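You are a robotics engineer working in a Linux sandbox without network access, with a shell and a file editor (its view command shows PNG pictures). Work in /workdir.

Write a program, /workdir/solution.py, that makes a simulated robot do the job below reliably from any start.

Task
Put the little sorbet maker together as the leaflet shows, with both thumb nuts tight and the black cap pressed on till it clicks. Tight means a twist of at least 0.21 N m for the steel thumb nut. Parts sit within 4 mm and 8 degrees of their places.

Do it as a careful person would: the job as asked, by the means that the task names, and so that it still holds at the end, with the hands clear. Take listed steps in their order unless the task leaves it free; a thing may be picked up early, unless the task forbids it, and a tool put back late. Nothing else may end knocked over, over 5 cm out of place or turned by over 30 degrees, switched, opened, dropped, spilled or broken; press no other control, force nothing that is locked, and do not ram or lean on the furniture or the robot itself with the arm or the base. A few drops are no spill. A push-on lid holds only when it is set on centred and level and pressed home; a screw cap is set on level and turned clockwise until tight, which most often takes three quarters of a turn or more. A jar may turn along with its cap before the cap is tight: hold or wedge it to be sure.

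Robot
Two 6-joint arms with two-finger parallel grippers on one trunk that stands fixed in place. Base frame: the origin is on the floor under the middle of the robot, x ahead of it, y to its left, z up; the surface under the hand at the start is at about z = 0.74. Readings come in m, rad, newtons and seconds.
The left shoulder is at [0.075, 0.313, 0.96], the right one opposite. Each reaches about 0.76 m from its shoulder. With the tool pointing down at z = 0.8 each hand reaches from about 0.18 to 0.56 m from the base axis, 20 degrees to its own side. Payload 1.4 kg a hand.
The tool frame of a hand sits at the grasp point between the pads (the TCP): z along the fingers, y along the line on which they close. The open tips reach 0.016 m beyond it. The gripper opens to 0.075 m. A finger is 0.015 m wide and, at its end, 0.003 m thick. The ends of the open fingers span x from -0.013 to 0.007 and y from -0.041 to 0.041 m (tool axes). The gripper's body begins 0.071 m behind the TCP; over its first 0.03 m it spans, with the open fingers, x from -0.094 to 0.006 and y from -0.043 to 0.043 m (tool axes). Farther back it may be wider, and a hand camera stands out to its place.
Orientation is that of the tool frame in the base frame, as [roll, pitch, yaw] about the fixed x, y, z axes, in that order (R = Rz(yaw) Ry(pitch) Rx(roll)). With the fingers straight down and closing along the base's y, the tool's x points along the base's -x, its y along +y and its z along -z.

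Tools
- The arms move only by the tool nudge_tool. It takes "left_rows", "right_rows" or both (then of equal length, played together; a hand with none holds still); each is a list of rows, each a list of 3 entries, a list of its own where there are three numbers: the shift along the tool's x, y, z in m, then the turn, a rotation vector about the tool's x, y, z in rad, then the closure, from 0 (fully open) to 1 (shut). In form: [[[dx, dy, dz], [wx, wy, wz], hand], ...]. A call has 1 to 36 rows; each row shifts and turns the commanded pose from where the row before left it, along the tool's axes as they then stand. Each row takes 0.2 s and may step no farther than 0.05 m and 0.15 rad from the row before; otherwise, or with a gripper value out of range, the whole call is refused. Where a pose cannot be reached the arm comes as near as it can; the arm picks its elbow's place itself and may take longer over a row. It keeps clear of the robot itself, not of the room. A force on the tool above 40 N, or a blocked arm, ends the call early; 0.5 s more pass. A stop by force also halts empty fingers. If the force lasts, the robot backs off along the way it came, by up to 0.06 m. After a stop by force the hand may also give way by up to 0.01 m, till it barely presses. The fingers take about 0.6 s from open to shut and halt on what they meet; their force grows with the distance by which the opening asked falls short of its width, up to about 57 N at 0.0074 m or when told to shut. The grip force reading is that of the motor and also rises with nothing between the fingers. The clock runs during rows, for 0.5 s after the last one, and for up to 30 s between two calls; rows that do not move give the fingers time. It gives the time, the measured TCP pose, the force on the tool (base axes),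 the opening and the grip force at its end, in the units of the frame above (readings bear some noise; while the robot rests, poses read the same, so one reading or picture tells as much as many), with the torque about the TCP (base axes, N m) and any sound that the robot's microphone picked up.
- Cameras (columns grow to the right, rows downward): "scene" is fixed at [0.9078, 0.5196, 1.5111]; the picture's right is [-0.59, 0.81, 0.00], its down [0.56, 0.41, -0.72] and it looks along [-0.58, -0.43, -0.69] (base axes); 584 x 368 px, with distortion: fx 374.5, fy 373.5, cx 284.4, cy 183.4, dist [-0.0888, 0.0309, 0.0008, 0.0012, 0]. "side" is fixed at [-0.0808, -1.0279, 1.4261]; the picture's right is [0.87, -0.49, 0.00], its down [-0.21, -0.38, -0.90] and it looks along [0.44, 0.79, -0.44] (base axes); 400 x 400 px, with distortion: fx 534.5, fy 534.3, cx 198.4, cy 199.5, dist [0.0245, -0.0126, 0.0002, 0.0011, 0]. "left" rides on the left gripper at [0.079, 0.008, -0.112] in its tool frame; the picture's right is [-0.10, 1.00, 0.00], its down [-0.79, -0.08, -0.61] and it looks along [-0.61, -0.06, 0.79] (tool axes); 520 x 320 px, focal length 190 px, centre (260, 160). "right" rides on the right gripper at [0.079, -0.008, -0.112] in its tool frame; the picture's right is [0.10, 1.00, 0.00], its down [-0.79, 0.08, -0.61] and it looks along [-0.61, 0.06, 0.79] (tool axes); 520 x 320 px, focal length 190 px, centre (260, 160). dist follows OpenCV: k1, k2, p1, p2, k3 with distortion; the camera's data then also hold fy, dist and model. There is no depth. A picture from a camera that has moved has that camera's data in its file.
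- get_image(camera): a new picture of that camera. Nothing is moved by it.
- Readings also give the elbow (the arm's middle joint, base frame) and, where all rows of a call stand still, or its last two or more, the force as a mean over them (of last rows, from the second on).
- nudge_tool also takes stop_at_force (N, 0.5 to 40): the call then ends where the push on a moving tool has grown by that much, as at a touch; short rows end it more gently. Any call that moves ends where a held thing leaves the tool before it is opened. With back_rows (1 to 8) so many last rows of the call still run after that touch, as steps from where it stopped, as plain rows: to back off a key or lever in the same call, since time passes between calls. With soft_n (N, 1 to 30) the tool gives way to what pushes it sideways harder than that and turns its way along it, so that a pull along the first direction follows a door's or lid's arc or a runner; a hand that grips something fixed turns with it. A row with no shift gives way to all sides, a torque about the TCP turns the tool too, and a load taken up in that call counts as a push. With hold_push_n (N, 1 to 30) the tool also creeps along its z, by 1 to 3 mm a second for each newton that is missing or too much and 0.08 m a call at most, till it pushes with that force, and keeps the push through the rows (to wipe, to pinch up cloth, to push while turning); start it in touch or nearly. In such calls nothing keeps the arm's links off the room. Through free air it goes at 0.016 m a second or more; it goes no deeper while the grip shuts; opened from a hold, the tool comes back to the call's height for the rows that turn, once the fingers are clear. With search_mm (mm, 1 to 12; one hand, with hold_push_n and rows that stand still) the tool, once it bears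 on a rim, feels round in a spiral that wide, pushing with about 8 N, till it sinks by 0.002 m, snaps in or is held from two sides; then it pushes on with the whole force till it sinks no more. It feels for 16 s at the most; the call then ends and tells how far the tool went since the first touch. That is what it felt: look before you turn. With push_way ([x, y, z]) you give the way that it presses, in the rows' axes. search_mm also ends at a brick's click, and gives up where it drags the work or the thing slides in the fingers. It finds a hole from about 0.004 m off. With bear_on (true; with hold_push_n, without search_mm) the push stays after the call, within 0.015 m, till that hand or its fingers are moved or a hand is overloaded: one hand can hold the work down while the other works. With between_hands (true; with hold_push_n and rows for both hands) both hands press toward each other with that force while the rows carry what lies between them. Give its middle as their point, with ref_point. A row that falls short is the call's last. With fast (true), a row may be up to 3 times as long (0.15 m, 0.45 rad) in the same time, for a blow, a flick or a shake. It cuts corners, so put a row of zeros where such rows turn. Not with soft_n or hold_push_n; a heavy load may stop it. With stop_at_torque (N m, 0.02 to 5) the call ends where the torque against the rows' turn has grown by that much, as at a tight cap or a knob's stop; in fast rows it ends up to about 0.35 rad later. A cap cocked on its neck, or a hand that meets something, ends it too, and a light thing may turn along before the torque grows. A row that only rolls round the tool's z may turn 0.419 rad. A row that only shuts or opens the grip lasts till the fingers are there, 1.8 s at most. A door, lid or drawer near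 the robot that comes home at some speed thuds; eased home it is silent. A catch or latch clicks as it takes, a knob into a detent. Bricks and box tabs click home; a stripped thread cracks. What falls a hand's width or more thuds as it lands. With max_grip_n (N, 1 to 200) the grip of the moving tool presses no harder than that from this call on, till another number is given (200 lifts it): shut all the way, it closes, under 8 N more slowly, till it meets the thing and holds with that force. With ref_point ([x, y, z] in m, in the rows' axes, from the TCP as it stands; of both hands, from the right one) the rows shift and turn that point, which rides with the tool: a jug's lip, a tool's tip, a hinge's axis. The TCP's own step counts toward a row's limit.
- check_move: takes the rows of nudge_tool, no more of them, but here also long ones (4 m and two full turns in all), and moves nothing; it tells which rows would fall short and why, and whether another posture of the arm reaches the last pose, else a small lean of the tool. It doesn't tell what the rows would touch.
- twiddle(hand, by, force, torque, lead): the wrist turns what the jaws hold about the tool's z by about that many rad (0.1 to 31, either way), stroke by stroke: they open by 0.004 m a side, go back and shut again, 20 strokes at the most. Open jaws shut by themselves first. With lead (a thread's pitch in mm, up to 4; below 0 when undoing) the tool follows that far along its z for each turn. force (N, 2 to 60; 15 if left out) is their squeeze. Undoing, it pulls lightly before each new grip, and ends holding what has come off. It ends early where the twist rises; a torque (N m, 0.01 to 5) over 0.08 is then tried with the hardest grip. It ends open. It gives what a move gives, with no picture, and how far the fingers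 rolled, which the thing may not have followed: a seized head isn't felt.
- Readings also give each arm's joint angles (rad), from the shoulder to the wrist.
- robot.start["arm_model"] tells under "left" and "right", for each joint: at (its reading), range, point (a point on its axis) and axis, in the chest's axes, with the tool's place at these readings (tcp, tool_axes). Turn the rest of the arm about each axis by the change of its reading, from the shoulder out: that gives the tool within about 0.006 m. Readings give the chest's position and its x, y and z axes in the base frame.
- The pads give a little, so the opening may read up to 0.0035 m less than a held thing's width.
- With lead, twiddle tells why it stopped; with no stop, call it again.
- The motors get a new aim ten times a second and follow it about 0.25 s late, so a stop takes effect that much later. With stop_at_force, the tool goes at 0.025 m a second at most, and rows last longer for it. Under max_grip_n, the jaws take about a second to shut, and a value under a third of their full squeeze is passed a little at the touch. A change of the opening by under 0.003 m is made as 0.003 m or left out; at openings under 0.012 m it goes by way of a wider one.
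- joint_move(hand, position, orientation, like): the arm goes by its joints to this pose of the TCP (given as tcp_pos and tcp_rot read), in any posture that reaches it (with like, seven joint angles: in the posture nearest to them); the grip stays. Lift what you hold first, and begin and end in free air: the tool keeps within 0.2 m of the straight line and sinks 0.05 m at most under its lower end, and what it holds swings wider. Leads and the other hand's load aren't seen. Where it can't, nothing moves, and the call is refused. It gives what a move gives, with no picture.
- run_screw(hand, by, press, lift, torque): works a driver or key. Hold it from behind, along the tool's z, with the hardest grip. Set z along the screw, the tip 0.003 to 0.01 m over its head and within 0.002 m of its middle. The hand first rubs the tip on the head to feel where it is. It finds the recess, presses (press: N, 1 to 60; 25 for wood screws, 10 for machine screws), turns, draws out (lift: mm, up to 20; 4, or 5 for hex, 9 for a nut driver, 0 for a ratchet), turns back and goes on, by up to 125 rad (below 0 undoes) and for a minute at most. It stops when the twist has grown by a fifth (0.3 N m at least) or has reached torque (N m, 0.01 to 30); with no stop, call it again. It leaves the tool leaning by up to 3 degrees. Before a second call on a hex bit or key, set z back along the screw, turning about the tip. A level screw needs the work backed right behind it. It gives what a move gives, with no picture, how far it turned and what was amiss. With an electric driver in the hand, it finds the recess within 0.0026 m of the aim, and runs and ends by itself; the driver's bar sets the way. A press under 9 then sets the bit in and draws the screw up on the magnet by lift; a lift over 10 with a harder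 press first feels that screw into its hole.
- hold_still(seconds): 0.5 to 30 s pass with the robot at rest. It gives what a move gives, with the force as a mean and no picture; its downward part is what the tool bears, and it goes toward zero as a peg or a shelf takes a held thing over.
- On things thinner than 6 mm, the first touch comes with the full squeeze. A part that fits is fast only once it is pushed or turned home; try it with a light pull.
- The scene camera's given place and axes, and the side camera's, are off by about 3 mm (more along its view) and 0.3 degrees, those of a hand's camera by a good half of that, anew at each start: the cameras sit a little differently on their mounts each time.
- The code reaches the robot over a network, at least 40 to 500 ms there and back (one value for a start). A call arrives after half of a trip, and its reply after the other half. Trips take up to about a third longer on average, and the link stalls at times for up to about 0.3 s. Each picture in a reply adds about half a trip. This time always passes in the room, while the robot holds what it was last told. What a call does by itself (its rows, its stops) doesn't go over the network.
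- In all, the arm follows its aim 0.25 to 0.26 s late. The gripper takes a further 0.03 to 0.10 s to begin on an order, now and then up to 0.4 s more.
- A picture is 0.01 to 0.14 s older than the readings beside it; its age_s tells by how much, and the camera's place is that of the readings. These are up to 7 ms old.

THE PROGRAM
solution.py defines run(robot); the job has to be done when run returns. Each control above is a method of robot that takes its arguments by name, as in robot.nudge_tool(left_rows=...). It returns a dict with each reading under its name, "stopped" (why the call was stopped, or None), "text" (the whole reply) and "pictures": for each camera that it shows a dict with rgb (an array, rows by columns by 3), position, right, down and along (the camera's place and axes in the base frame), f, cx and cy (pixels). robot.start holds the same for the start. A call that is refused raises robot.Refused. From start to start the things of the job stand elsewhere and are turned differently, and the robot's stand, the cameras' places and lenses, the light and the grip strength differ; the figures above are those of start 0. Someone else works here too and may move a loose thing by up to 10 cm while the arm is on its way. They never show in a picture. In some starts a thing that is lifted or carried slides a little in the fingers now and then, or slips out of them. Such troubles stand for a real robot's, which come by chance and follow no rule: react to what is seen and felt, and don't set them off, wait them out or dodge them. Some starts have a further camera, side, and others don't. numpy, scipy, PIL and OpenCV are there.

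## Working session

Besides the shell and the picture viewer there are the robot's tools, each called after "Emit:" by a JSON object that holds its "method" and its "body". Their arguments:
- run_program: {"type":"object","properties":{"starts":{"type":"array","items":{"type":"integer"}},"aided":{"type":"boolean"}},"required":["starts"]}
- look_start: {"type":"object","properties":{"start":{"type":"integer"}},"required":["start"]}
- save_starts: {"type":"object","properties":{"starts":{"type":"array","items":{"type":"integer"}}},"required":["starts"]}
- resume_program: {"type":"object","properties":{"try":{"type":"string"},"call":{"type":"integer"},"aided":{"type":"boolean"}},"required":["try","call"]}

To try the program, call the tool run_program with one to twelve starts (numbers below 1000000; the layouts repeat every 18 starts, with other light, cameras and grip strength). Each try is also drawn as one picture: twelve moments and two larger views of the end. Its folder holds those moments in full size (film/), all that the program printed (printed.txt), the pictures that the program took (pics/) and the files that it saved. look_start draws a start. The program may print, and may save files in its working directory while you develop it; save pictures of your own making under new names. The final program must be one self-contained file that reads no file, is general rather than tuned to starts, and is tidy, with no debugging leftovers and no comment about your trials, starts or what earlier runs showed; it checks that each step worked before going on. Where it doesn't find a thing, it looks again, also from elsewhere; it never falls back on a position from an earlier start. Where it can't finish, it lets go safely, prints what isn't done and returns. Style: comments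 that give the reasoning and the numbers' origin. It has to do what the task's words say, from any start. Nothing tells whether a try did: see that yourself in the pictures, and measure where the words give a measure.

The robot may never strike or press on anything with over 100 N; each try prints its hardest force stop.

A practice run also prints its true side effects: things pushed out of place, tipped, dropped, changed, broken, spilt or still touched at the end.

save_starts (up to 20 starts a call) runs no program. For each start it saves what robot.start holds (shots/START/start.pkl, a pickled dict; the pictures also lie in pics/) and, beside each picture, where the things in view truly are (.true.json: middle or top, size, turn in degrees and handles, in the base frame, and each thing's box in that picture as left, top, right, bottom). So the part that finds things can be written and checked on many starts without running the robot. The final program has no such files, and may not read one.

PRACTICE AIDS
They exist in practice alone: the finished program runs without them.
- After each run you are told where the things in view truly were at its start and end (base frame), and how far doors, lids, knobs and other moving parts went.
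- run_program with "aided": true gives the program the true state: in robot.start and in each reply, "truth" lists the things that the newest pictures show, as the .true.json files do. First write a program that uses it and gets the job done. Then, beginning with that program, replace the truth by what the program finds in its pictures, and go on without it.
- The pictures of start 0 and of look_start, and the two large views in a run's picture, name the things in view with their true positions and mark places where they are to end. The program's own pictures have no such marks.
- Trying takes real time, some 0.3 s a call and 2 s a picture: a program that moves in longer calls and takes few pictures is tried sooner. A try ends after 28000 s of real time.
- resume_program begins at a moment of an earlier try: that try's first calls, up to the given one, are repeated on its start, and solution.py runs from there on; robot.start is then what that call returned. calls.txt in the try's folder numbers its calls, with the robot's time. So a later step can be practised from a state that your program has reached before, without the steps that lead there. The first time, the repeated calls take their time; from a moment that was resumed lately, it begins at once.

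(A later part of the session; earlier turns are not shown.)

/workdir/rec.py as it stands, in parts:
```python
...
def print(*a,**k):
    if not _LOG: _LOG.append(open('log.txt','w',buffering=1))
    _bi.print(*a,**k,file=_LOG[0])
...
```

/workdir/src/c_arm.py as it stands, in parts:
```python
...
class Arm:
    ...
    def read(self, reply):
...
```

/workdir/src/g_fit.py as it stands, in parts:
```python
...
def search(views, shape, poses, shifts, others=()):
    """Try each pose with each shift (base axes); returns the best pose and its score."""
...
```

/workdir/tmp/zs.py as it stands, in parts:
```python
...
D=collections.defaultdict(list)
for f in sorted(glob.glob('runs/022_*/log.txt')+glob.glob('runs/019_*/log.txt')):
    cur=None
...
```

```bash
cd /workdir; cat src/g_fit.py; cat tmp/r2.py; cat tmp/r3.py
```

```text
# ----------------------------------------------------------------------------
# Fitting shapes to pictures. Most parts are bright steel that mirrors the room,
# so only edges count, whichever side of them is the lighter.
# ----------------------------------------------------------------------------
def edge_offsets(view, pixels, normals, reach):
    """For each point the likeliest edge across it: its offset (px) and strength (0 to 1)."""
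    steps = np.arange(-np.ceil(2.5 * reach + 1.5), np.ceil(2.5 * reach + 1.5) + 0.1, 0.5)
    sideways = np.array([-1.0, 0, 1])[:, None, None, None] * (normals[:, ::-1] * [1, -1])[:, None]
    profile = sample(view.colour, pixels[:, None] + steps[:, None] * normals[:, None] + sideways).mean(0)
    slope, steps = norm(profile[:, 2:] - profile[:, :-2]), steps[2:-2]
    before, middle, after = slope[:, :-2], slope[:, 1:-1], slope[:, 2:]
    strength = middle ** 2 / (middle ** 2 + view.faint ** 2) * ((middle > before) & (middle >= after))
    # A strong edge has a weak halo beside it, which must not be taken for one.
    strength *= np.minimum(1, 2 * middle / (maximum_filter1d(middle, 11, axis=1) + 1e-6)) ** 2
    pick = np.arange(len(pixels)), (strength * np.exp(-0.5 * (steps / reach) ** 2)).argmax(1)
    fine = 0.25 * (after - before)[pick] / np.maximum((2 * middle - before - after)[pick], 1e-6)
    return steps[pick[1]] + np.clip(fine, -0.25, 0.25), strength[pick]


def edge_equations(views, bodies, others, reach):
    """Normal equations for the poses of the cameras and then of the bodies.

    Each body gets a score (the share of its edges that is seen where it should
    be) and the number of its edge points in sight.
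    """
    size = 6 * (len(views) + len(bodies))
    H, g = np.zeros((size, size)), np.zeros(size)
    for i, body in enumerate(bodies, len(views)):
        found = body.seen = 0.0
        for k, view in enumerate(views):
            points, pixels, normals, weights = visible_edges(view, body, [b for b in (*bodies, *others) if b is not body])
            if len(points) == 0:
                continue
            # A view that is only planned has no picture; it is taken to show what it should.
            planned = view.colour is None
            offset, strength = (0 * weights, 0.7) if planned else edge_offsets(view, pixels, normals, reach)
            found += weights @ (strength * np.exp(-0.5 * (offset / 0.7) ** 2))
            body.seen += weights.sum()
            weights = weights * strength / (1 + (offset / reach) ** 2) ** 2 / (0.5 * reach) ** 2
            by_point = (normals[:, None] @ view.by_point(points))[:, 0]
            J = np.c_[-by_point, -np.cross(points - view.camera[:3, 3], by_point),
                      by_point, np.cross(points - body.position, by_point)]
            index = np.r_[6 * k:6 * k + 6, 6 * i:6 * i + 6]
            H[np.ix_(index, index)] += J.T * weights @ J
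            g[index] -= J.T @ (weights * offset)
        body.score = found / (body.seen + 3)
    return H, g


def prior_equations(views, bodies, rests):
    """Normal equations that hold the cameras and the bodies to where they are expected."""
    J, misses = np.eye(6 * (len(views) + len(bodies))), list(rests)
    for i, body in enumerate(bodies, len(views)):
        misses.append(difference(body.pose, body.base.pose @ body.expected if body.base else body.expected))
        if body.base:
            k = len(views) + bodies.index(body.base)
            J[6 * i:6 * i + 6, 6 * k:6 * k + 6] = -carried(body.position - body.base.position)
    weighted = J.T / np.concatenate([item.spread for item in (*views, *bodies)]) ** 2
    return weighted @ J, weighted @ np.concatenate(misses)


def fit(views, bodies, others=(), reaches=(3, 2, 1.5, 1, 1, 0.8), trust=1.0):
    """Move the bodies till their edges, which count by trust, lie on those in the pictures.

    The cameras may give a little too; returns their poses.
    """
    rests = np.zeros((len(views), 6))
    for reach in reaches:
        (H, g), (stiffness, pull) = edge_equations(views, bodies, others, reach), prior_equations(views, bodies, rests)
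        steps = -np.linalg.solve(trust * H + stiffness, trust * g + pull).reshape(-1, 6)
        rests += steps[:len(views)]
        for view, rest in zip(views, rests):
            view.place(view.rest + rest)
        for body, step in zip(bodies, steps[len(views):]):
            body.pose = moved(body.pose, step)
    cameras = [view.camera for view in views]
    for view in views:
        view.place(view.rest)
    return cameras


def edge_field(colour, faint):
    """Edge strength times (cos, sin) of twice the edge normal's angle; clutter averages out in it."""
    gx, gy = (cv2.Sobel(colour, cv2.CV_32F, *order, scale=1 / 8) for order in ((1, 0), (0, 1)))
    xx, yy, xy = (cv2.transform(product, np.ones((1, 3))) for product in (gx * gx, gy * gy, gx * gy))
    return np.dstack([xx - yy, 2 * xy]) / (cv2.dilate(xx + yy, np.ones((3, 3))) + faint ** 2)[..., None]


def doubled(normals):
    return np.c_[normals[:, 0] ** 2 - normals[:, 1] ** 2, 2 * normals[:, 0] * normals[:, 1]]


def search(views, shape, poses, shifts, others=()):
    """Try each pose with each shift (base axes); returns the best pose and its score."""
    scores = np.zeros((len(poses), len(shifts)))
    for score, pose in zip(scores, poses):
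        total = 3.0
        for view in views:
            points, pixels, normals, weights = visible_edges(view, Body(shape, pose), others)
            if len(points) < 5:
                continue
            # Over a small range the outline only moves in the picture, so one map serves all shifts.
            middle = points.mean(0)
            moves = view.project(middle + shifts)[0] - view.project(middle)[0]
            margin = min(int(np.abs(moves).max()) + 2, 60)
            low = np.floor(pixels.min(0)).astype(int)
            template = np.zeros((*(pixels.max(0) - low + 2).astype(int)[::-1], 2), np.float32)
            np.add.at(template, tuple(np.round(pixels - low).astype(int).T[::-1]), weights[:, None] * doubled(normals))
            size = np.array(template.shape[1::-1]) + 2 * margin
            window = cv2.warpAffine(view.field, np.c_[np.eye(2), margin - low], size, flags=cv2.INTER_NEAREST)
            score += sample(cv2.matchTemplate(window, template, cv2.TM_CCORR), moves + margin)
            total += weights.sum()
        score /= total
    i, k = np.unravel_index(scores.argmax(), scores.shape)
    return shift(shifts[k]) @ poses[i], scores[i, k]


def reconsider(views, body, guesses, others):
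    """One of many poses near body's, if the pictures clearly favour it; else None."""
    scores = np.zeros(len(guesses))
    for view in views:
        points, _, normals, weights = visible_edges(view, body, others)
        every = len(points) // 150 + 1
        points, signs = apply(inv(body.pose), points[::every]), (every * weights[:, None] * doubled(normals))[::every]
        for part in np.array_split(np.arange(len(guesses)), len(guesses) // 1000 + 1):
            scores[part] += (sample(view.field, view.project(apply(guesses[part], points))[0]) * signs).sum((1, 2))
    old, new = (Body(body.shape, pose, [0.0012] * 3 + [0.015] * 3) for pose in (body.pose, guesses[scores.argmax()]))
    for each in (old, new):
        fit(views, [each], others, trust=0.2)
    print('  reconsider', fmt(difference(old.pose, body.pose)), round(old.score, 2), fmt(difference(new.pose, body.pose)), round(new.score, 2), round(new.seen))  #dbg
    return new.pose if new.score > old.score + 0.03 + 0.5 / np.sqrt(new.seen + 1) else None


def slides(shape):
    """Ways in which a part can slide between the pads (tool frame), a millimetre apart."""
    x, z, turn = grid([0.008, 0.008, 0.12 * shape.size], MM).T
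    return shift(np.c_[x, 0 * x, z]) @ spin(1, turn / shape.size)


class Plan:
    """The pictures laid over each other on level planes. An edge shows sharply only at its true height."""
    CELL, LAYER = 2 * MM, 3 * MM
    BORDER = 65     # empty cells all round, for shapes that stick out of the plan

    def __init__(self, views, low, high):
        self.views, self.layers = views, {}
        self.low, self.size = np.array(low), np.ceil((np.array(high) - low) / self.CELL).astype(int)

    def layer(self, k):
        """At the height k * LAYER, maps (per cent) of level edges in 4 directions, of upright edges and of the tints.

        An edge that runs square to a map's direction counts below zero in it.
        """
        if k in self.layers:
            return self.layers[k]
        size, corner = self.size, np.r_[self.low, k * self.LAYER]
        total, count = np.zeros((6, *size[::-1]), np.float32), np.zeros(size[::-1], np.float32)
        for view in self.views:
            away = corner - view.camera[:3, 3]
            x, y = np.meshgrid(*(np.float32(away[i] + self.CELL * np.arange(size[i])) for i in (0, 1)), sparse=True)
            R = view.camera[:3, :3]
            lens = np.array([[view.f, 0, view.centre[0]], [0, view.f, view.centre[1]], [0, 0, 1]])
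            warp = lens @ R.T @ np.c_[self.CELL * EX, self.CELL * EY, away]
            colour, tints, clear = (cv2.warpPerspective(image, warp, size, flags=cv2.WARP_INVERSE_MAP | cv2.INTER_LINEAR)
                                    for image in (view.colour, view.tints, view.clear))
            # Steep views from near count most; what lies behind the camera does not count.
            squared, height = x * x + y * y + np.float32(1e-4), float(max(-away[2], 1e-3))
            weight = height / (squared + (height ** 2 + 0.01)) ** 1.5 * (clear > 252)
            weight *= float(R[0, 2]) * x + float(R[1, 2]) * y > 0.03 + height * R[2, 2]
            cos, sin = np.moveaxis(edge_field(colour, view.faint), 2, 0) * weight
            # An upright edge points away from the spot under the camera.
            total[:3] += [cos, sin, ((y * y - x * x) * cos - 2 * x * y * sin) / squared]
            total[3:] += np.moveaxis(tints, 2, 0) * (weight / 255)
            count += weight
        cos, sin, *others = (cv2.GaussianBlur(100 * t / (count + 3), (0, 0), 0.7) for t in total)
        maps = np.int8(np.round([cos, 0.707 * (cos + sin), sin, 0.707 * (sin - cos), *others]))
        self.layers[k] = np.pad(maps, ((0, 0), (self.BORDER,) * 2, (self.BORDER,) * 2))
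        return self.layers[k]

    def scan(self, shape, poses, others, count):
        """Slide the poses (given at x = y = 0) over the plan; returns the likeliest few free places."""
        best, which = np.zeros(self.size[::-1], np.float32), np.zeros(self.size[::-1], int)
        for i, pose in enumerate(poses):
            eye = apply(inv(pose), pose[:3, 3] + [-0.4, 0, 1])
            points, tangents = shape.edges_from(eye)
            keep = ~shape.hides(eye, points)
            points, tangents = points[keep], tangents[keep] @ pose[:3, :3].T
            # Directions 4 to 7 are square to 0 to 3; then come upright edges and the tints.
            steep = np.abs(tangents[:, 2]) > 0.8
            maps = np.where(steep, 8, np.round(np.arctan2(tangents[:, 0], -tangents[:, 1]) / np.pi * 8).astype(int) % 8)
            # Signs of each kind must show, or any straight line on the table would pass for a part.
            kinds = [(points[own], maps[own], own.mean() ** 0.5)
                     for own in (steep, ~steep & ((maps + 2) % 8 < 4), ~steep & ((maps + 2) % 8 >= 4)) if own.any()]
            kinds += [(spots, np.full(len(spots), 9 + tint), 0.4) for tint, spots in shape.spots.items()]
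            score = 0
            for points, maps, weight in kinds:
                picks = np.unique(np.linspace(0, len(points) - 1, 60).astype(int))
                cells = np.round(apply(pose, points[picks]) / [self.CELL, self.CELL, self.LAYER]).astype(int)
                total = np.zeros(self.size[::-1], np.int16)
                for (x, y, k), m in zip(cells + [self.BORDER, self.BORDER, 0], maps[picks]):
                    window = self.layer(k)[m - 4 * (m >= 4), y:y + self.size[1], x:x + self.size[0]]
                    (np.subtract if 4 <= m < 8 else np.add)(total, window, out=total)
                score = score + weight * cv2.log(np.maximum(total, 0) / np.float32(100 * len(picks)) + np.float32(0.03))
            score = np.exp(score / sum(weight for *_, weight in kinds))
            which[score > best] = i
            best = np.maximum(best, score)
        y, x = np.nonzero(best == cv2.dilate(best, np.ones((9, 9))))
        places = (shift(*(self.low + self.CELL * np.array([x[k], y[k]])), 0) @ poses[which[y[k], x[k]]]
                  for k in np.argsort(-best[y, x])[:500])
        return list(itertools.islice((pose for pose in places if has_room(shape, pose, others)), count))


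def has_room(shape, pose, others):
    """Whether a shape's middle keeps out of the other things."""
    core = apply(pose, shape.hull.mean(0)) + grid([4 * MM, 4 * MM, 0], 4 * MM)
    return all(other.shape.distance(apply(inv(other.pose), core)).min() > 1.5 * MM for other in others)


def tinted(views, body):
    """How well the tint that shows least is seen where the body should have it (0 to 1)."""
    shares = [1.0]
    for tint, spots in body.shape.spots.items():
        pixels = [view.project(apply(body.pose, spots))[0] for view in views]
        clear = np.array([sample(view.clear, p) for view, p in zip(views, pixels)]) / 255
        seen = np.array([sample(view.tints, p)[:, tint] for view, p in zip(views, pixels)]) / 255
        shares.append((clear * seen).sum() / (clear.sum() + 0.1))
    return min(shares)


def best_views(views, body, others, count):
    """The views that show most of a body."""
    shown = [visible_edges(view, body, others)[3].sum() for view in views]
    return [views[k] for k in np.argsort(shown)[::-1][:count] if shown[k] > 3]


def refine(views, shape, pose, others, reach=0.006, turn=0.0):
    """The body that fits best within about reach (m) and turn (rad) of pose."""
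    views = best_views(views, Body(shape, pose), others, 7)
    middle = shift(shape.middle)
    turns = grid([turn, turn, turn * (shape.folds > 0)], max(turn, 1e-3))
    poses = [pose @ moved(middle, np.r_[0, 0, 0, t]) @ inv(middle) for t in turns]
    pose, _ = search(views, shape, poses, grid([reach] * 3, max(reach / 8, MM)), others)
    body = Body(shape, pose, [0.004] * 3 + [0.1] * 3)
    fit(views, [body], others)
    return body
import sys; sys.path.insert(0,'/workdir')
from devlib import *
# r2.py run:shot[:radius mm] ... -> tmp/a.png (plain | overlay) centred on the first body
ims=[]
for a in sys.argv[1:]:
    p=a.split(':'); run,k=p[0],int(p[1]); run=run if '_' in run else glob.glob(f'runs/*_start{run}')[-1][5:] if 0 else run
    views,bodies,others,cams=shots_of(run,[k])[k]
    for i,v in enumerate(views):
        if cams: v.camera=cams[i]
        b=bodies[0]; r=(float(p[2])*MM if len(p)>2 else max(norm(b.shape.high-b.shape.low)*.7,.03)); u,d=v.project(apply(b.pose,b.shape.middle)); kk=min(r/d*v.f,160)
        S=300; M=np.array([[-2*kk/S,0,u[0]+kk],[0,-2*kk/S,u[1]+kk]]); im=cv2.warpAffine(v.rgb[...,::-1],M,(S,S),flags=cv2.INTER_CUBIC|cv2.WARP_INVERSE_MAP); o=im.copy()
        for bb,c in zip(bodies,[(255,0,255)]+[(255,255,0),(0,255,255),(0,0,255)]*5):
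            for q in visible_edges(v,bb,[x for x in (*bodies,*others) if x is not bb])[1]:
                cv2.circle(o,tuple(np.round((u+kk-q)*S/(2*kk)*4).astype(int)),4,c,-1,cv2.LINE_AA,2)
        cv2.putText(im,'%s %d %.2f'%(run[-2:],k,b.score),(3,14),0,.45,(0,255,255)); ims+=[im,o]
montage(ims,6)
import sys; sys.path.insert(0,'/workdir')
from devlib import *
# r3.py run:shot ... observer view with the working hand's fingers drawn
ims=[]
for a in sys.argv[1:]:
    p=a.split(':'); run,k=p[0],int(p[1])
    views,bodies,others,cams=shots_of(run,[k])[k]
    own=views[0]; v=views[1]; v.camera=cams[1]
    b=bodies[0]; r=float(p[2])*MM if len(p)>2 else .045; u,d=v.project(apply(b.pose,b.shape.middle)); kk=r/d*v.f
    S=450; M=np.array([[-2*kk/S,0,u[0]+kk],[0,-2*kk/S,u[1]+kk]]); im=cv2.warpAffine(v.rgb[...,::-1],M,(S,S),flags=cv2.INTER_CUBIC|cv2.WARP_INVERSE_MAP); o=im.copy()
    tool=cams[0]@inv(own.arm.mount())
    def put(q,c): cv2.circle(o,tuple(np.round((u+kk-q)*S/(2*kk)*4).astype(int)),5,c,-1,cv2.LINE_AA,2)
    for c in gripper_corners(own.opening):
        px=v.project(apply(tool,c))[0]; h=cv2.convexHull(np.float32((u+kk-px)*S/(2*kk))).astype(int); cv2.polylines(o,[h],True,(0,200,0),1)
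    for bb,c in zip(bodies,[(255,0,255)]+[(255,255,0),(0,255,255),(0,0,255)]*5):
        if bb is b:
            pts=bb.shape.edges_from(apply(inv(bb.pose),v.camera[:3,3]))[0]
            for q in v.project(apply(bb.pose,pts))[0]: put(q,c)
        else:
            for q in visible_edges(v,bb,[x for x in (*bodies,*others) if x is not bb])[1]: put(q,c)
    cv2.putText(im,'%s %d %.2f'%(run[-2:],k,b.score),(3,14),0,.45,(0,255,255)); ims+=[im,o]
montage(ims,4)
```

```bash
cd /workdir; cat src/c_arm.py; cat devlib.py
```

```text
# ----------------------------------------------------------------------------
# One arm: its readings, its calibration and the rows that move it.
# ----------------------------------------------------------------------------
# How far a moving joint trails its command, and half the play of its gear
# (rad); both measured by moving single joints to and fro under the camera.
FRICTION_LAG = np.array([5.0, 10.0, 10.0, 8.0, 7.5, 5.0]) * 1e-3
GEAR_PLAY = np.array([2.8, 0.65, 0.3, 0.2, 0.8, 0.8]) * 1e-3
# The joints' springiness (N m/rad), from how far they sag under the parts' weights.
STIFFNESS = np.array([80, 80, 80, 10, 10, 10])
# Half the play that the arm's own weight takes up, and the torque (N m) that it needs for that.
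WEIGHT_PLAY = np.array([0, 5.0, 0, 2.0, 1.6, 0]) * 1e-3
PLAY_TORQUE = np.array([1, 0.3, 1, 0.08, 0.08, 1])
# Unknowns of the calibration: joint offsets, sag per N m, the place of the arm's foot and that of the camera
# on its mount. Their expected values and spreads are from fits to some thousand pictures in all postures.
OFFSET, SAG, FOOT, MOUNT = (slice(6 * i, 6 * i + 6) for i in range(4))
ERROR_MEAN = np.r_[[0, 0, -1, 0, 0, 0], [0, 0.8, 1.05, 4.2, 10.5, 45], [3, 0, -1, 0, -17, 0], [0] * 6] * 1e-3
ERROR_SPREAD = np.r_[[7, 7, 7, 45, 25, 50], [0.001, 0.15, 0.4, 0.5, 1, 10], [11, 3, 3, 3, 6, 3],
                     [1.6, 1.6, 1.6, 2, 2, 6]] * 1e-3
FULL_OPENING = 0.075
EMPTY = 2.5 * MM    # the fingers close farther than this only on nothing; on the can's round wall they read 4 mm


def camera_pose(picture):
    u, _, vt = np.linalg.svd(np.array([picture[axis] for axis in ("right", "down", "along")]).T)
    return make_pose(picture["position"], u @ vt)


def camera_mount(side):
    """The hand camera's pose in the tool frame, as the readings have it."""
    sign = 1 if side == "left" else -1
    R = Rotation.from_euler("xyz", [-37.77, 0, 90 + sign * 5.6], degrees=True).as_matrix()
    return make_pose([0.079, sign * 0.0077, -0.1124], R)


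class Arm:
    def __init__(self, robot, side):
        self.robot, self.side = robot, side
        self.errors = ERROR_MEAN.copy()
        self.way = np.zeros(6)      # each joint's last direction of travel, -1 to 1
        self.play = np.zeros(6)     # where each gear stands in its play, -1 to 1
        self.bias = np.zeros(6)     # command less reading, apart from friction
        self.skew = np.zeros(6)     # the camera's reading less the tool's, which is constant in the base frame
        self.closure, self.load = 0.0, NO_LOAD
        self.held = self.grip = None    # the body in the fingers, and its pose in the tool frame
        self.first_grip = None          # that pose as it was when they closed, or after the body slid in them
        self.sounds = []
        self.read(robot.start)
        self.aim = forward(side, self.q)    # the commanded pose, which no reading tells
        self.goal = self.q.copy()           # the joint angles that the command should give

    def read(self, reply):
        side = self.side
        R = Rotation.from_euler("xyz", reply[side + "_tcp_rot"]).as_matrix()
        self.q = inverse(side, make_pose(reply[side + "_tcp_pos"], R))
        self.opening = reply[side + "_opening"]
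        self.force = np.array(reply[side + "_ft_force"])
        self.torque = np.array(reply[side + "_ft_torque"])
        self.sounds.append(str(reply.get("heard")))
        self.reply = reply
        extra = [l for l in reply.get('text', '').split('\n') if l and not l.startswith(('t:', 'left', 'right', 'chest'))]  #dbg
        if reply is not self.robot.start and (extra or reply['stopped']): print('   >>', reply['t'], reply['stopped'], extra, [k for k in reply if not k.startswith(('left', 'right', 'chest', 'stopped', 'text', 't', 'pictures', 'real'))])  #dbg

    def angles(self, camera):
        """The joint readings that go with a reading of the camera's pose, which is less noisy than the tool's."""
        return inverse(self.side, moved(camera, -self.skew) @ inv(camera_mount(self.side)))

    def true_frames(self, q, play):
        """Joint frames with the calibration's corrections applied."""
        e = self.errors
        torque = gravity_torque(joint_frames(self.side, q))
        frames = joint_frames(self.side, q + e[OFFSET] + e[SAG] * torque - GEAR_PLAY * play
                              + WEIGHT_PLAY * np.tanh(torque / PLAY_TORQUE))
        foot = shift(SHOULDER[self.side])
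        return moved(foot, e[FOOT]) @ inv(foot) @ frames

    def mount(self):
        return moved(camera_mount(self.side), self.errors[MOUNT])

    @property
    def frames(self):
        return self.true_frames(self.q, self.play)

    @property
    def pose(self):
        """Where the TCP truly is."""
        return self.frames[6]

    @property
    def target(self):
        """Where the TCP was last sent."""
        return self.true_frames(self.goal, self.play)[6]

    def solve(self, T, play=0.0):
        """The joint readings at which the TCP truly is at T; NaN out of reach."""
        q = inverse(self.side, T)
        for _ in range(3):
            q = inverse(self.side, forward(self.side, q) @ inv(self.true_frames(q, play)[..., 6, :, :]) @ T)
        return q

    def reach(self, T):
        """As solve, for poses that the arm has to reach."""
        q = self.solve(T, self.play)
        if not joint_room(q).min() > 0:
            raise Trouble(f"the {self.side} arm cannot reach where it has to go")
        return q

    def within_reach(self, poses, play):
        """The joint path through those of the poses that the arm reaches."""
        path = self.solve(poses, play)
        if (joint_room(path) > 0).sum() < len(path) / 2:
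            raise Trouble(f"the {self.side} arm cannot reach where it has to go")
        return path[joint_room(path) > 0]

    def command(self, q, push=0.0):
        """The pose to ask for, so that the joints come to rest at q and push with this force at the load's centre."""
        frames = self.true_frames(q, 0.0)
        # The robot makes up for the weight of its links, but not for what the hand holds.
        torque = (push - self.load[3] * GRAVITY) @ jacobian(frames, apply(frames[6], self.load[:3]))[:3]
        return forward(self.side, np.clip(q + self.bias + FRICTION_LAG * self.way + torque / STIFFNESS, Q_MIN, Q_MAX))

    def rows(self, path, push=0.0):
        """Rows that lead the joints through path."""
        rows = []
        for q, pushing in zip(path, np.broadcast_to(push, (len(path), 3))):
            change = q - self.goal
            self.way = np.clip(self.way + change / 0.003, -1, 1)
            self.play = np.clip(self.play + change / GEAR_PLAY, -1, 1)
            self.goal = q
            for aim in line(self.aim, self.command(q, pushing), 0.048, 0.145):
                # The robot rounds the rows; rounded here already, they add up to a known pose.
                step = difference(inv(self.aim) @ aim, np.eye(4))
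                step = np.r_[step[:3].round(4), step[3:].round(3)]
                rows.append([step[:3].tolist(), step[3:].tolist(), float(self.closure)])
                self.aim = self.aim @ moved(np.eye(4), step)
        return rows

    def finger_rows(self, opening):
        """A row that only moves the fingers; it lasts till they are there."""
        self.closure = float(np.clip(1 - opening / FULL_OPENING, 0, 1))
        return [[[0.0] * 3, [0.0] * 3, self.closure]]

    def play_rows(self, rows, **options):
        """Returns why the rows were stopped early, if they were."""
        for first in range(0, len(rows), 36):
            self.read(self.robot.nudge_tool(**{self.side + "_rows": rows[first:first + 36]}, **options))
            if stopped := self.reply["stopped"]:
                self.relax()
                return stopped
        # Friction and light touches keep a joint off its goal by some hundredths of a radian at most.
        if np.abs(self.goal - self.q).max() > 0.15:
            self.relax()
            return "held back"
        return "emptied" if self.held and self.opening < EMPTY else None

    def follow(self, path, push=0.0, **options):
        """Play a joint path, 0.2 s a point."""
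        return self.play_rows(self.rows(path, push), **options)

    def run(self, path, push=0.0):
        """Play a joint path on which nothing should stop the arm."""
        if stopped := self.follow(path, push):
            raise Trouble(f"the {self.side} arm was {stopped}")

    def relax(self):
        """Command the hand to where it is; after a stop the robot has changed the command in a way of its own."""
        self.freeze()
        self.aim = self.command(self.goal)
        self.resync()

    def learn(self):
        """In free air, take a little of what the joints still miss into the next commands; most of it is chance."""
        self.bias += 0.1 * np.clip(self.goal - self.q, -0.015, 0.015)

    def resync(self):
        """Make sure of the commanded pose: unlike the rows, joint_move takes it as a whole."""
        angles = Rotation.from_matrix(self.aim[:3, :3]).as_euler("xyz")
        with contextlib.suppress(self.robot.Refused):
            self.read(self.robot.joint_move(hand=self.side, position=self.aim[:3, 3].tolist(),
                                            orientation=angles.tolist(), like=self.reply[self.side + "_joint angles"]))

    def glide(self, corners, pace=0.13):
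        """Straight joint moves from corner to corner, each begun and ended gently."""
        path = [self.goal]
        for q in corners:
            n = int(np.ceil(np.abs(q - path[-1]).max() / pace)) + 3
            speeds = np.minimum(np.minimum(np.arange(n) + 0.7, np.arange(n)[::-1] + 0.3) / 2.5, 1)
            path += list(path[-1] + np.outer(np.cumsum(speeds) / speeds.sum(), q - path[-1]))
        return self.follow(path[1:])

    def freeze(self):
        """Command the joints to where they are, so that friction holds those that are not moved next."""
        self.goal, self.way = self.q.copy(), np.zeros(6)

    def straight(self, T, step=0.008):
        """The joint path on which the TCP goes straight from its target to T."""
        return self.reach(line(self.target, T, step, 6 * step))

    def withdraw(self, way):
        """Shift the hand by way, or as far along it as the arm reaches."""
        path = self.solve(line(self.target, shift(way) @ self.target, 0.008), self.play)
        self.run(list(itertools.takewhile(lambda q: joint_room(q) > 0.01, path)))
from dev import *
import types,os
def arms_of(st):
    rb=types.SimpleNamespace(start=st); return {h:Arm(rb,h) for h in('left','right')}
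def load9(path):
    st,log=pickle.load(open(path,'rb')); A=arms_of(st); V=[]
    for l in log:
        a=A[l['h']]
        if 'cmd' in l:
            a.read(l['r']); a.play=np.sign(l['cmd'][0]-np.array(l['r'][l['h']+'_joint angles'])[[0,1,3,4,5,6]])*([-1,1,1,1,1,-1] if l['h']=='left' else [1,1,1,1,-1,1])
        else: a.play=l['play']; a.opening=l['opening']
        v=View(a,l['pic']); v.tag=l.get('tag',''); v.l=l; V.append(v)
    return st,A,V
def calibrated(path,redo=False):
    st,A,V=load9(path); c=path.replace('log.pkl','cal.pkl')
    if redo or not os.path.exists(c):
        t=time.time();n=calibrate(list(A.values()),V,[find_features(v) for v in V]); print(path,time.time()-t,n)
        pickle.dump(([a.errors for a in A.values()],[v.rest for v in V]),open(c,'wb'))
    e,r=pickle.load(open(c,'rb'))
    for a,x in zip(A.values(),e): a.errors=x
    for v,x in zip(V,r): v.rest=x; v.place(x)
    return st,A,V
def truth(st):
    tr={}
    for t in st['truth']: tr.setdefault(t['name'],[]).append(t)
    return tr
def overlay(view,bodies,scale=4,box=None,others=(),draw=True,pad=10,size=None):
    im=view.rgb[...,::-1]; P=[visible_edges(view,b,[o for o in (*bodies,*others) if o is not b])[1] for b in bodies]
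    if box is None:
        a=np.vstack(P) if sum(map(len,P)) else np.array([[0,0],[519,319]]); lo=np.maximum(a.min(0)-pad,0).astype(int); hi=np.minimum(a.max(0)+pad,[520,320]).astype(int)
    else: lo,hi=np.array(box[:2]),np.array(box[2:])
    if size: scale=size/max(hi-lo)
    im=cv2.resize(im[lo[1]:hi[1],lo[0]:hi[0]],None,fx=scale,fy=scale,interpolation=cv2.INTER_CUBIC)
    if draw:
        for p,c in zip(P,[(255,0,255),(255,255,0),(0,255,255),(0,0,255)]*5):
            for u in (p-lo+0.5)*scale-0.5: cv2.circle(im,tuple(np.round(u*4).astype(int)),3,c,-1,cv2.LINE_AA,2)
    return cv2.rotate(im,cv2.ROTATE_180)
def montage(ims,cols,path='tmp/a.png'):
    H=max(i.shape[0] for i in ims);W=max(i.shape[1] for i in ims)
    ims=[cv2.copyMakeBorder(i,0,H-i.shape[0],0,W-i.shape[1],0) for i in ims]
    while len(ims)%cols: ims.append(np.zeros_like(ims[0]))
    cv2.imwrite(path,np.vstack([np.hstack(ims[i:i+cols]) for i in range(0,len(ims),cols)]))
def crop(view,c,r,size=400):
    u,d=view.project(np.array(c)); k=r/d*view.f
    M=np.array([[-2*k/size,0,u[0]+k],[0,-2*k/size,u[1]+k]])
    return cv2.warpAffine(view.rgb[...,::-1],M,(size,size),flags=cv2.INTER_CUBIC|cv2.WARP_INVERSE_MAP)
def dimfit(views,maker,params,pose,free=None,reaches=(4,3,2,2,1.5,1.5,1,1,0.8,0.8,0.8),spread=None,others=(),sig=3.0,verbose=True):
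    """fit pose + dimensions; maker(**params)->Shape"""
    params=dict(params); free=list(params) if free is None else free; p0=dict(params); n=len(free)
    spread=np.r_[[0.01]*3,[0.01,0.01,0.1]] if spread is None else np.array(spread)
    stiff=np.r_[spread,[sig]*n,np.tile(VIEW_SPREAD,len(views))]**-2.0
    rests=np.zeros((len(views),6)); pose0=pose
    for reach in reaches:
        S=maker(**params); H=np.diag(stiff); g=stiff*np.r_[difference(pose,pose0),[params[k]-p0[k] for k in free],rests.ravel()]
        Sd=[]
        for k in free:
            for d in (1e-3,-1e-3):
                s=maker(**{**params,k:params[k]+d})
                if len(s.points)==len(S.points): break
            Sd.append((s,d))
        fo=to=0
        for k,v in enumerate(views):
            v.place(v.rest+rests[k]); b=Body(S,pose)
            pts,px,nr,w=visible_edges(v,b,others)
            if len(pts)==0: continue
            eye=apply(inv(pose),v.camera[:3,3]); allp=S.edges_from(eye)[0]
            from scipy.spatial import cKDTree
            idx=cKDTree(apply(pose,allp)).query(pts)[1]
            off,s=edge_offsets(v,px,nr,reach); fo+=w@(s*np.exp(-.5*(off/.7)**2)); to+=w.sum()
            w=w*s/(1+(off/reach)**2)**2/(0.5*reach)**2
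            bp=(nr[:,None]@v.by_point(pts))[:,0]
            J=np.zeros((len(pts),len(stiff))); J[:,:3]=bp; J[:,3:6]=np.cross(pts-pose[:3,3],bp)
            for j,(sd,d) in enumerate(Sd):
                q=sd.edges_from(eye)[0]
                if len(q)==len(allp): J[:,6+j]=(((q-allp)[idx]/d@pose[:3,:3].T)*bp).sum(1)
            J[:,6+n+6*k:6+n+6*k+6]=np.c_[-bp,-np.cross(pts-v.camera[:3,3],bp)]
            H+=J.T*w@J; g-=J.T@(w*off)
        C=np.linalg.inv(H); st=-C@g; pose=moved(pose,st[:6])
        for j,k in enumerate(free): params[k]+=st[6+j]
        rests+=st[6+n:].reshape(-1,6)
    for k,v in enumerate(views): v.place(v.rest+rests[k])
    sd=np.sqrt(np.diag(C))
    if verbose: print('pos',pose[:3,3],'yaw %.1f tilt %.1f score %.2f'%(heading(pose)/DEG,tilt(pose)/DEG,fo/to),' '.join('%s=%.2f(%.2f)'%(k,params[k],sd[6+j]) for j,k in enumerate(free)))
    return Body(maker(**params),pose),params
def ortho(V,z,x0,x1,y0,y1,step=0.001,n=None):
    X,Y=np.meshgrid(np.arange(x1,x0,-step),np.arange(y1,y0,-step),indexing='ij'); P=np.dstack([X,Y,0*X+z]); S=[]
    for v in V:
        px,d=v.project(P); ok=(sample(v.clear,px)>.99)&(d>0.05)&(d<0.55)
        if ok.mean()>0.05: S.append(np.where(ok[...,None],sample(v.rgb,px).astype(np.float32),np.nan))
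    import warnings; warnings.simplefilter('ignore')
    return np.nan_to_num(np.nanmedian(S,0)).astype(np.uint8)[...,::-1].copy()
def layout(s):
    out={}
    for f in glob.glob(f'/workdir/shots/{s}/pics/*.true.json'):
        j=json.load(open(f)); j=j if isinstance(j,list) else j.get('things',j)
        for t in j:
            l=out.setdefault(t['name'],[])
            if not any(np.allclose(t['centre'],u['centre']) for u in l): l.append(t)
    return out
NAMES={'little sorbet pail':PAIL,'little cream can':CAN,'little dasher':DASHER,'can lid':LID,'iron bridge':BRIDGE,'little crank':CRANK,'steel thumb nut':NUT,'shaft cap':CAP}
def middle(S): return (S.points.min(0)+S.points.max(0))/2 if S is not CAP else np.array([0,0,.01])
def sub(path,*pairs):
    s=open(path).read()
    for a,b in pairs:
        assert s.count(a)==1,(path,s.count(a),a); s=s.replace(a,b)
    open(path,'w').write(s)
def survey_of(run,stage='cal'):
    """Scene + calibrated survey views of a recorded run"""
    st,log=pickle.load(open(f'/workdir/runs/{run}/log.pkl','rb')); meta=pickle.load(open(f'/workdir/runs/{run}/views.pkl','rb'))
    S=Scene(types.SimpleNamespace(start=st)); A={a.side:a for a in S.arms}; V=[]; tr={}
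    pics=[(r,log[i-1][2]) for i,(n,k,r) in enumerate(log) if n=='get_image']
    for (side,play,op),(r,before) in zip(meta,pics):
        a=A[side]; a.read(before); a.play,a.opening=play,op; V.append(View(a,r['pictures'][side]))
        for t in r.get('truth',[]):
            l=tr.setdefault(t['name'],[])
            if not any(np.allclose(t['centre'],u['centre'],atol=.003) for u in l): l.append(t)
    c=f'/workdir/runs/{run}/{stage}.pkl'
    if stage=='cal' and not os.path.exists(c):
        S.tracks=calibrate(S.arms,V[:24]); save_stage(run,stage,S,V)
    e,r,S.tracks,things=pickle.load(open(c,'rb'))
    for a in S.arms: a.skew=np.mean([v.skew for v in V if v.arm is a],0)
    for v in V: v.q=v.arm.angles(v.reading)
    for a,x in zip(S.arms,e): a.errors=x.copy(); a.q=a.goal=PARK*MIRROR[a.side]; a.aim=forward(a.side,a.q)
    for v,x in zip(V,r): v.rest=x; v.place(x)
    S.things=[]; S.hazards=[]
    for n,P,sc in things: b=Body(SHAPES[n],P); b.score=sc; S.things.append(b)
    return S,V,tr
SHAPES={s.name:s for s in [BENCH,*NAMES.values()]}
def save_stage(run,stage,S,V):
    pickle.dump(([a.errors for a in S.arms],[v.rest for v in V],S.tracks,[(b.shape.name,b.pose,b.score) for b in S.things if b.shape.name!='unseen']),open(f'/workdir/runs/{run}/{stage}.pkl','wb'))
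RUNS={int(p.split('start')[1]):os.path.basename(p) for p in glob.glob('/workdir/runs/01[123]_start*')}
RUNS=dict(sorted(RUNS.items()))
def tname(S): return [k for k in NAMES if NAMES[k] is S][0]
def miss(b,tr):
    d=[apply(b.pose,middle(b.shape))-t['centre'] for t in tr.get(tname(b.shape),[])]
    return min(d,key=norm) if d else np.ones(3)
def pmap(f,xs):
    import multiprocessing as mp
    cv2.setNumThreads(1)
    with mp.Pool(2) as p: return p.map(f,list(xs),1)
def _dev_unpickle(path,robot=None):
    SH={s.name:s for s in (BENCH,PAIL,CAN,DASHER,LID,BRIDGE,NUT,CRANK,CAP,UNSEEN.shape)}
    class U(pickle.Unpickler):
        def persistent_load(s,p): return robot if p[0]=='robot' else SH[p[1]] if p[0]=='shape' else STEPS[p[1]] if p[0]=='step' else globals()[p[1]]
    return U(open(path,'rb')).load()
def revive(v):
    v.clear=np.uint8(v.clear>0)*np.uint8(255)
    smooth = cv2.GaussianBlur(v.rgb.astype(np.float32), (0, 0), 0.6)
    v.colour = cv2.cvtColor(smooth, cv2.COLOR_RGB2YCrCb) * np.float32([1, 1.5, 1.5])
    r, g, b = np.moveaxis(smooth, 2, 0)
    v.tints = np.uint8(255*np.clip(np.dstack([14 * (g - r) / (r + g + 20) - 0.7, 8 * (r - 2.2 * g) / (r + g + b + 20) - 0.25, 2.5 - smooth.max(2) / 35]), 0, 1))
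    v.field = cv2.GaussianBlur(edge_field(v.colour, v.faint) * (v.clear>0)[..., None], (0, 0), 0.8)
def _stream(path,cls=pickle.Unpickler):
    f=open(path,'rb')
    while True:
        try: yield cls(f).load()
        except EOFError: return
class _U(pickle.Unpickler):
    def persistent_load(s,p): return None if p[0]=='robot' else {**SHAPES,'unseen':UNSEEN.shape}[p[1]] if p[0]=='shape' else globals()[p[1]]
def shots_of(run,which=None):
    out={}
    for k,s in enumerate(_stream(f'/workdir/runs/{run}/shots.pks',_U)):
        if which is None or (which(s) if callable(which) else k in which):
            for v in s[0]:
                v.rgb=cv2.imdecode(v.rgb,1); v.clear=np.pad(v.free_mask(3)[2:-2,2:-2],2); revive(v)
                for b in v.blockers: b.shape.middle,b.shape.size=(b.shape.low+b.shape.high)/2,norm(b.shape.high-b.shape.low)
            out[k]=s
    return out
def log_of(run):
    L=list(_stream(f'/workdir/runs/{run}/log.pks')); return L[0],L[1:]
def state_of(run,tag,st=None):
    return _dev_unpickle(f'/workdir/runs/{run}/state_{tag}.pkl',types.SimpleNamespace(start=st))
def views_of(J,log,lo,hi):
    """rebuild the Views of calls lo..hi (1-based) with the calibration of the checkpoint J"""
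    A={a.side:a for a in J.arms}; V=[]; before=None
    for i,(n,k,r) in enumerate(log[:hi],1):
        if n!='get_image': before=r if isinstance(r,dict) else before
        elif i>=lo and k['camera'] in A:
            for a in A.values(): a.read({**before,'text':'','stopped':None})
            a=A[k['camera']]; a.play=np.zeros(6); v=View(a,r['pictures'][a.side]); v.blockers=[arm_as_body(J.other(a))]; v.call=i; v.truth=r.get('truth'); V.append(v)
    return V
```

```bash
cd /workdir; for f in runs/02[2-4]_start*/log.txt; do grep -B1 SWITCHED $f | grep -A1 reconsider | sed -e 's/^\[\([0-9]*\)\]/\1/' | paste - - 2>/dev/null | grep SWITCHED | awk -v f=$f '{print f, $0}' ; done | sed -e 's/runs\///; s/\/log.txt//; s/, / /g' | python3 -c "
import sys,re
for l in sys.stdin:
    a=re.findall(r'\[([^\]]*)\] ([0-9.]+)',l)
    name=re.search(r'measured (\w+)',l)
    if not name: continue
    v=[float(x) for x in a[1][0].split()]
    if max(map(abs,v[:3]))>3 or max(map(abs,v[3:5]))>40: print(l.split()[0],l.split()[1],name.group(1),a[0][1],'->',a[1][0],a[1][1], '| after', a[2][1])
"; python3 tmp/r2.py 024_start89:17:130 024_start89:19:130
```

```text
022_start37 7 can 0.31 -> 2.7 3.6 2.7 24.5 -3.9 0.3 0.55 | after 0.75Traceback (most recent call last):
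  File "<string>", line 7, in <module>
    v=[float(x) for x in a[1][0].split()]
                         ~^^^
IndexError: list index out of range
```

View /workdir/tmp/a.png

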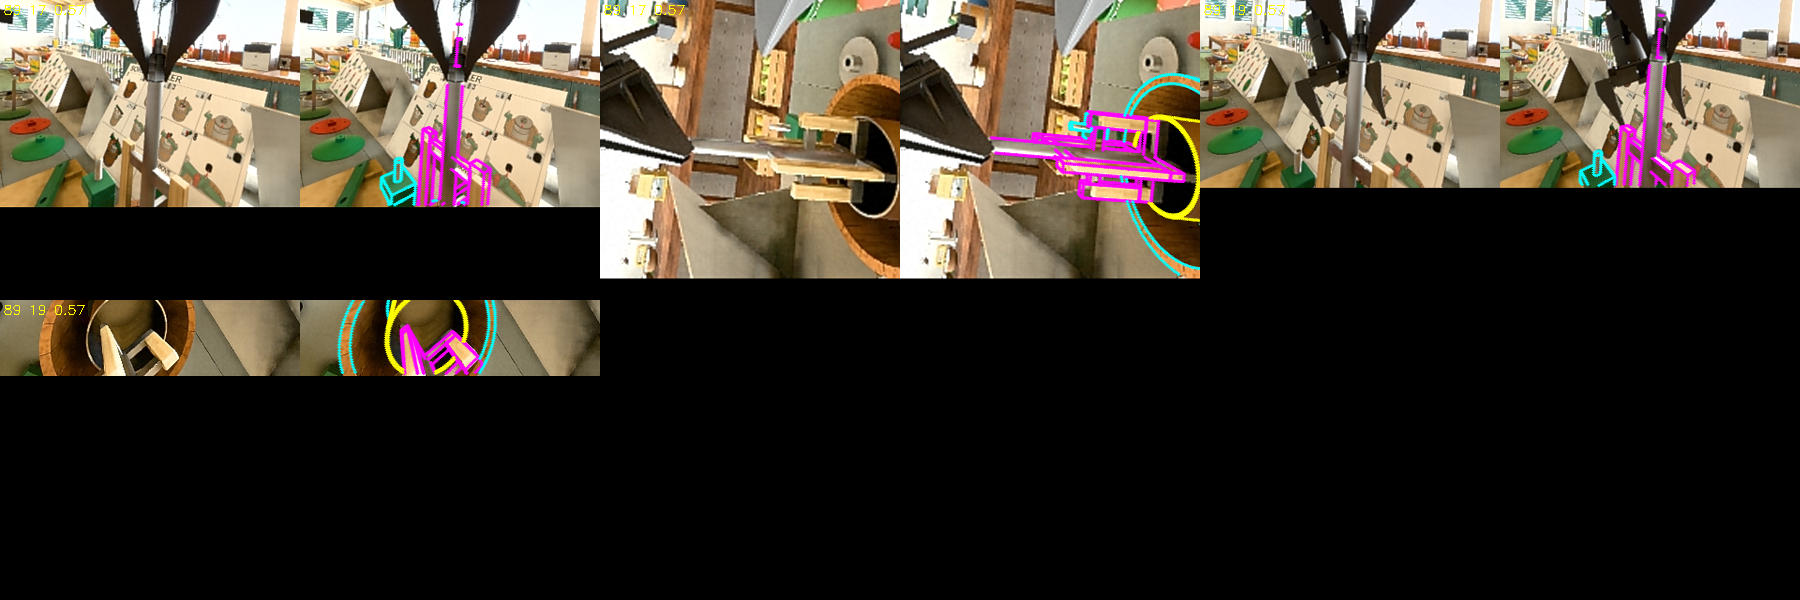

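```bash
cd /workdir; cat > tmp/slid.py <<'E'
import sys,re,glob
for f in sorted(glob.glob('runs/02[2-9]_start*/log.txt')):
    L=open(f).read().split('\n')
    for i,l in enumerate(L):
        if 'reconsider' in l and 'measured' in L[i+1]:
            a=re.findall(r'\[([^\]]*,[^\]]*)\] ([0-9.]+)',l); v=[float(x) for x in a[1][0].split(',')]
            m=re.search(r'measured (\w+) \[[^\]]*\] ([0-9.]+) (\d+)',L[i+1])
            sw='SWITCHED' in L[i+1]
            if sw and (max(map(abs,v[:3]))>3 or max(map(abs,v[3:5]))>40) or float(m.group(2))<0.5: print(f[5:-8],l.split()[0][:5],m.group(1),a[0][1],'->',v,a[1][1],sw*'SW','| after',m.group(2),m.group(3))
E
python3 tmp/slid.py; grep -h "left the tool" runs/0*/log.txt | grep -v Trouble | cut -c1-200
```

```text
022_start37 [7] can 0.31 -> [2.7, 3.6, 2.7, 24.5, -3.9, 0.3] 0.55 SW | after 0.75 278
022_start41 [16] dasher 0.35 -> [-11.3, -4.3, 0.9, -29.2, 80.6, 49.0] 0.71 SW | after 0.72 620
022_start43 [6] can 0.48 -> [-1.8, -4.2, 1.0, -3.4, -14.3, -0.2] 0.74 SW | after 0.74 288
022_start43 [165] nut 0.64 -> [-0.3, 0.1, -3.3, 5.4, 3.4, 29.6] 0.77 SW | after 0.77 81
022_start46 [79] crank 0.45 -> [-1.7, 0.4, -0.2, -11.0, -10.5, 64.3] 0.42  | after 0.49 442
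022_start50 recon crank 0.41 -> [4.3, 0.0, -3.7, -1.7, -11.8, -1.5] 0.54 SW | after 0.58 243
023_start54 [6] can 0.32 -> [-1.4, 3.3, 3.0, 30.8, 25.0, 0.4] 0.55 SW | after 0.71 359
023_start56 [12] can 0.27 -> [11.0, -9.0, -2.5, -61.8, -59.9, -1.0] 0.52 SW | after 0.78 313
023_start56 [14] can 0.56 -> [0.9, 0.2, -3.7, 5.9, -5.0, 0.1] 0.78 SW | after 0.77 413
023_start56 [80] crank 0.4 -> [1.4, -4.5, -4.1, -106.5, -27.4, -4.4] 0.67 SW | after 0.68 358
023_start57 [5] can 0.26 -> [10.3, 7.8, -0.0, 15.5, -31.8, -0.3] 0.33 SW | after 0.35 256
023_start57 [7] can 0.41 -> [-5.4, -6.9, 2.0, -27.8, 11.0, 0.5] 0.52 SW | after 0.79 235
023_start62 [6] can 0.46 -> [2.4, 3.5, 2.1, 10.6, -22.1, -0.2] 0.5  | after 0.46 271
023_start65 [6] can 0.36 -> [6.6, 6.1, -2.5, 45.0, -34.1, 0.6] 0.64 SW | after 0.76 324
023_start67 [10] can 0.79 -> [4.2, 3.5, -1.1, 10.7, -4.5, -9.5] 0.86 SW | after 0.87 343
024_start81 [29] lid 0.51 -> [0.8, -0.4, -6.9, -10.4, -1.9, 0.0] 0.71 SW | after 0.71 263
024_start81 [63] nut 0.19 -> [-1.0, -3.1, -4.3, 40.7, -20.7, 2.4] 0.78 SW | after 0.78 86
024_start85 [16] dasher 0.45 -> [-2.6, -0.7, -5.5, -13.5, 22.5, 60.1] 0.67 SW | after 0.73 793
024_start85 [61] nut 0.66 -> [1.1, -1.7, -0.4, -79.2, -88.3, 2.1] 0.83 SW | after 0.83 42
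024_start87 [94] crank 0.52 -> [-1.7, 0.4, -0.4, 17.7, 58.4, -10.9] 0.66 SW | after 0.73 300
024_start88 [83] crank 0.52 -> [-0.3, -0.0, -0.7, -8.4, 49.9, 2.4] 0.58 SW | after 0.65 278
024_start89 [6] can 0.45 -> [4.6, 3.4, 0.6, 7.3, -30.1, -0.2] 0.69 SW | after 0.74 252
024_start89 [16] dasher 0.36 -> [-5.1, -5.0, -11.2, -29.0, 27.1, 7.8] 0.55 SW | after 0.57 662
024_start89 [18] dasher 0.25 -> [-17.2, -14.2, -6.9, -67.2, 85.0, 8.1] 0.56 SW | after 0.57 433
   >> 1337.2 stopped in row 3 (right hand): the held thing left the tool; the commanded pose is now the measured one ['stopped in row 3 (right hand): the held thing left the tool; the commanded pose i
[43]   >> 356.7 stopped in row 5 (left hand): the held thing left the tool; the commanded pose is now the measured one ['stopped in row 5 (left hand): the held thing left the tool; the commanded pose 
[63]   >> 534.3 stopped in row 32 (right hand): the held thing left the tool; the commanded pose is now the measured one ['heard: thud', 'stopped in row 32 (right hand): the held thing left the tool; 
   >> 986.0 stopped in row 23 (left hand): the held thing left the tool; the commanded pose is now the measured one ['heard: thud, thud', 'stopped in row 23 (left hand): the held thing left the tool; 
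   >> 788.5 stopped in row 36 (left hand): the held thing left the tool; the commanded pose is now the measured one ['stopped in row 36 (left hand): the held thing left the tool; the commanded pose is
   >> 789.3 stopped (left hand): the held thing left the tool; the commanded pose is now the measured one ['stopped (left hand): the held thing left the tool; the commanded pose is now the measured on
   >> 800.5 stopped in row 27 (left hand): the held thing left the tool; the commanded pose is now the measured one ['stopped in row 27 (left hand): the held thing left the tool; the commanded pose is
   >> 1498.1 stopped in row 19 (right hand): the held thing left the tool; the commanded pose is now the measured one ['stopped in row 19 (right hand): the held thing left the tool; the commanded pose
   >> 1535.5 stopped in row 17 (right hand): the held thing left the tool; the commanded pose is now the measured one ['stopped in row 17 (right hand): the held thing left the tool; the commanded pose
   >> 2190.6 stopped in row 25 (right hand): the held thing left the tool; the commanded pose is now the measured one ['stopped in row 25 (right hand): the held thing left the tool; the commanded pose
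   >> 2335.3 stopped in row 16 (right hand): the held thing left the tool; the commanded pose is now the measured one ['stopped in row 16 (right hand): the held thing left the tool; the commanded pose
Stopped, as the hand has come off a nut (stopped in row 16 (right hand): the held thing left the tool; the commanded pose is now the measured one). Not done: the second nut tight; the crank on the sha
   >> 386.0 stopped in row 7 (left hand): the held thing left the tool; the commanded pose is now the measured one ['heard: thud', 'stopped in row 7 (left hand): the held thing left the tool; the comm
   >> 1319.1 stopped in row 11 (right hand): the held thing left the tool; the commanded pose is now the measured one ['stopped in row 11 (right hand): the held thing left the tool; the commanded pose
   >> 1449.8 stopped in row 24 (right hand): the held thing left the tool; the commanded pose is now the measured one ['stopped in row 24 (right hand): the held thing left the tool; the commanded pose
   >> 1480.7 stopped in row 24 (right hand): the held thing left the tool; the commanded pose is now the measured one ['stopped in row 24 (right hand): the held thing left the tool; the commanded pose
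   >> 1513.6 stopped in row 29 (right hand): the held thing left the tool; the commanded pose is now the measured one ['stopped in row 29 (right hand): the held thing left the tool; the commanded pose
   >> 1548.0 stopped in row 32 (right hand): the held thing left the tool; the commanded pose is now the measured one ['stopped in row 32 (right hand): the held thing left the tool; the commanded pose
   >> 378.9 stopped in row 5 (left hand): the held thing left the tool; the commanded pose is now the measured one ['stopped in row 5 (left hand): the held thing left the tool; the commanded pose is n
   >> 524.2 stopped in row 7 (right hand): the held thing left the tool; the commanded pose is now the measured one ['stopped in row 7 (right hand): the held thing left the tool; the commanded pose is
```

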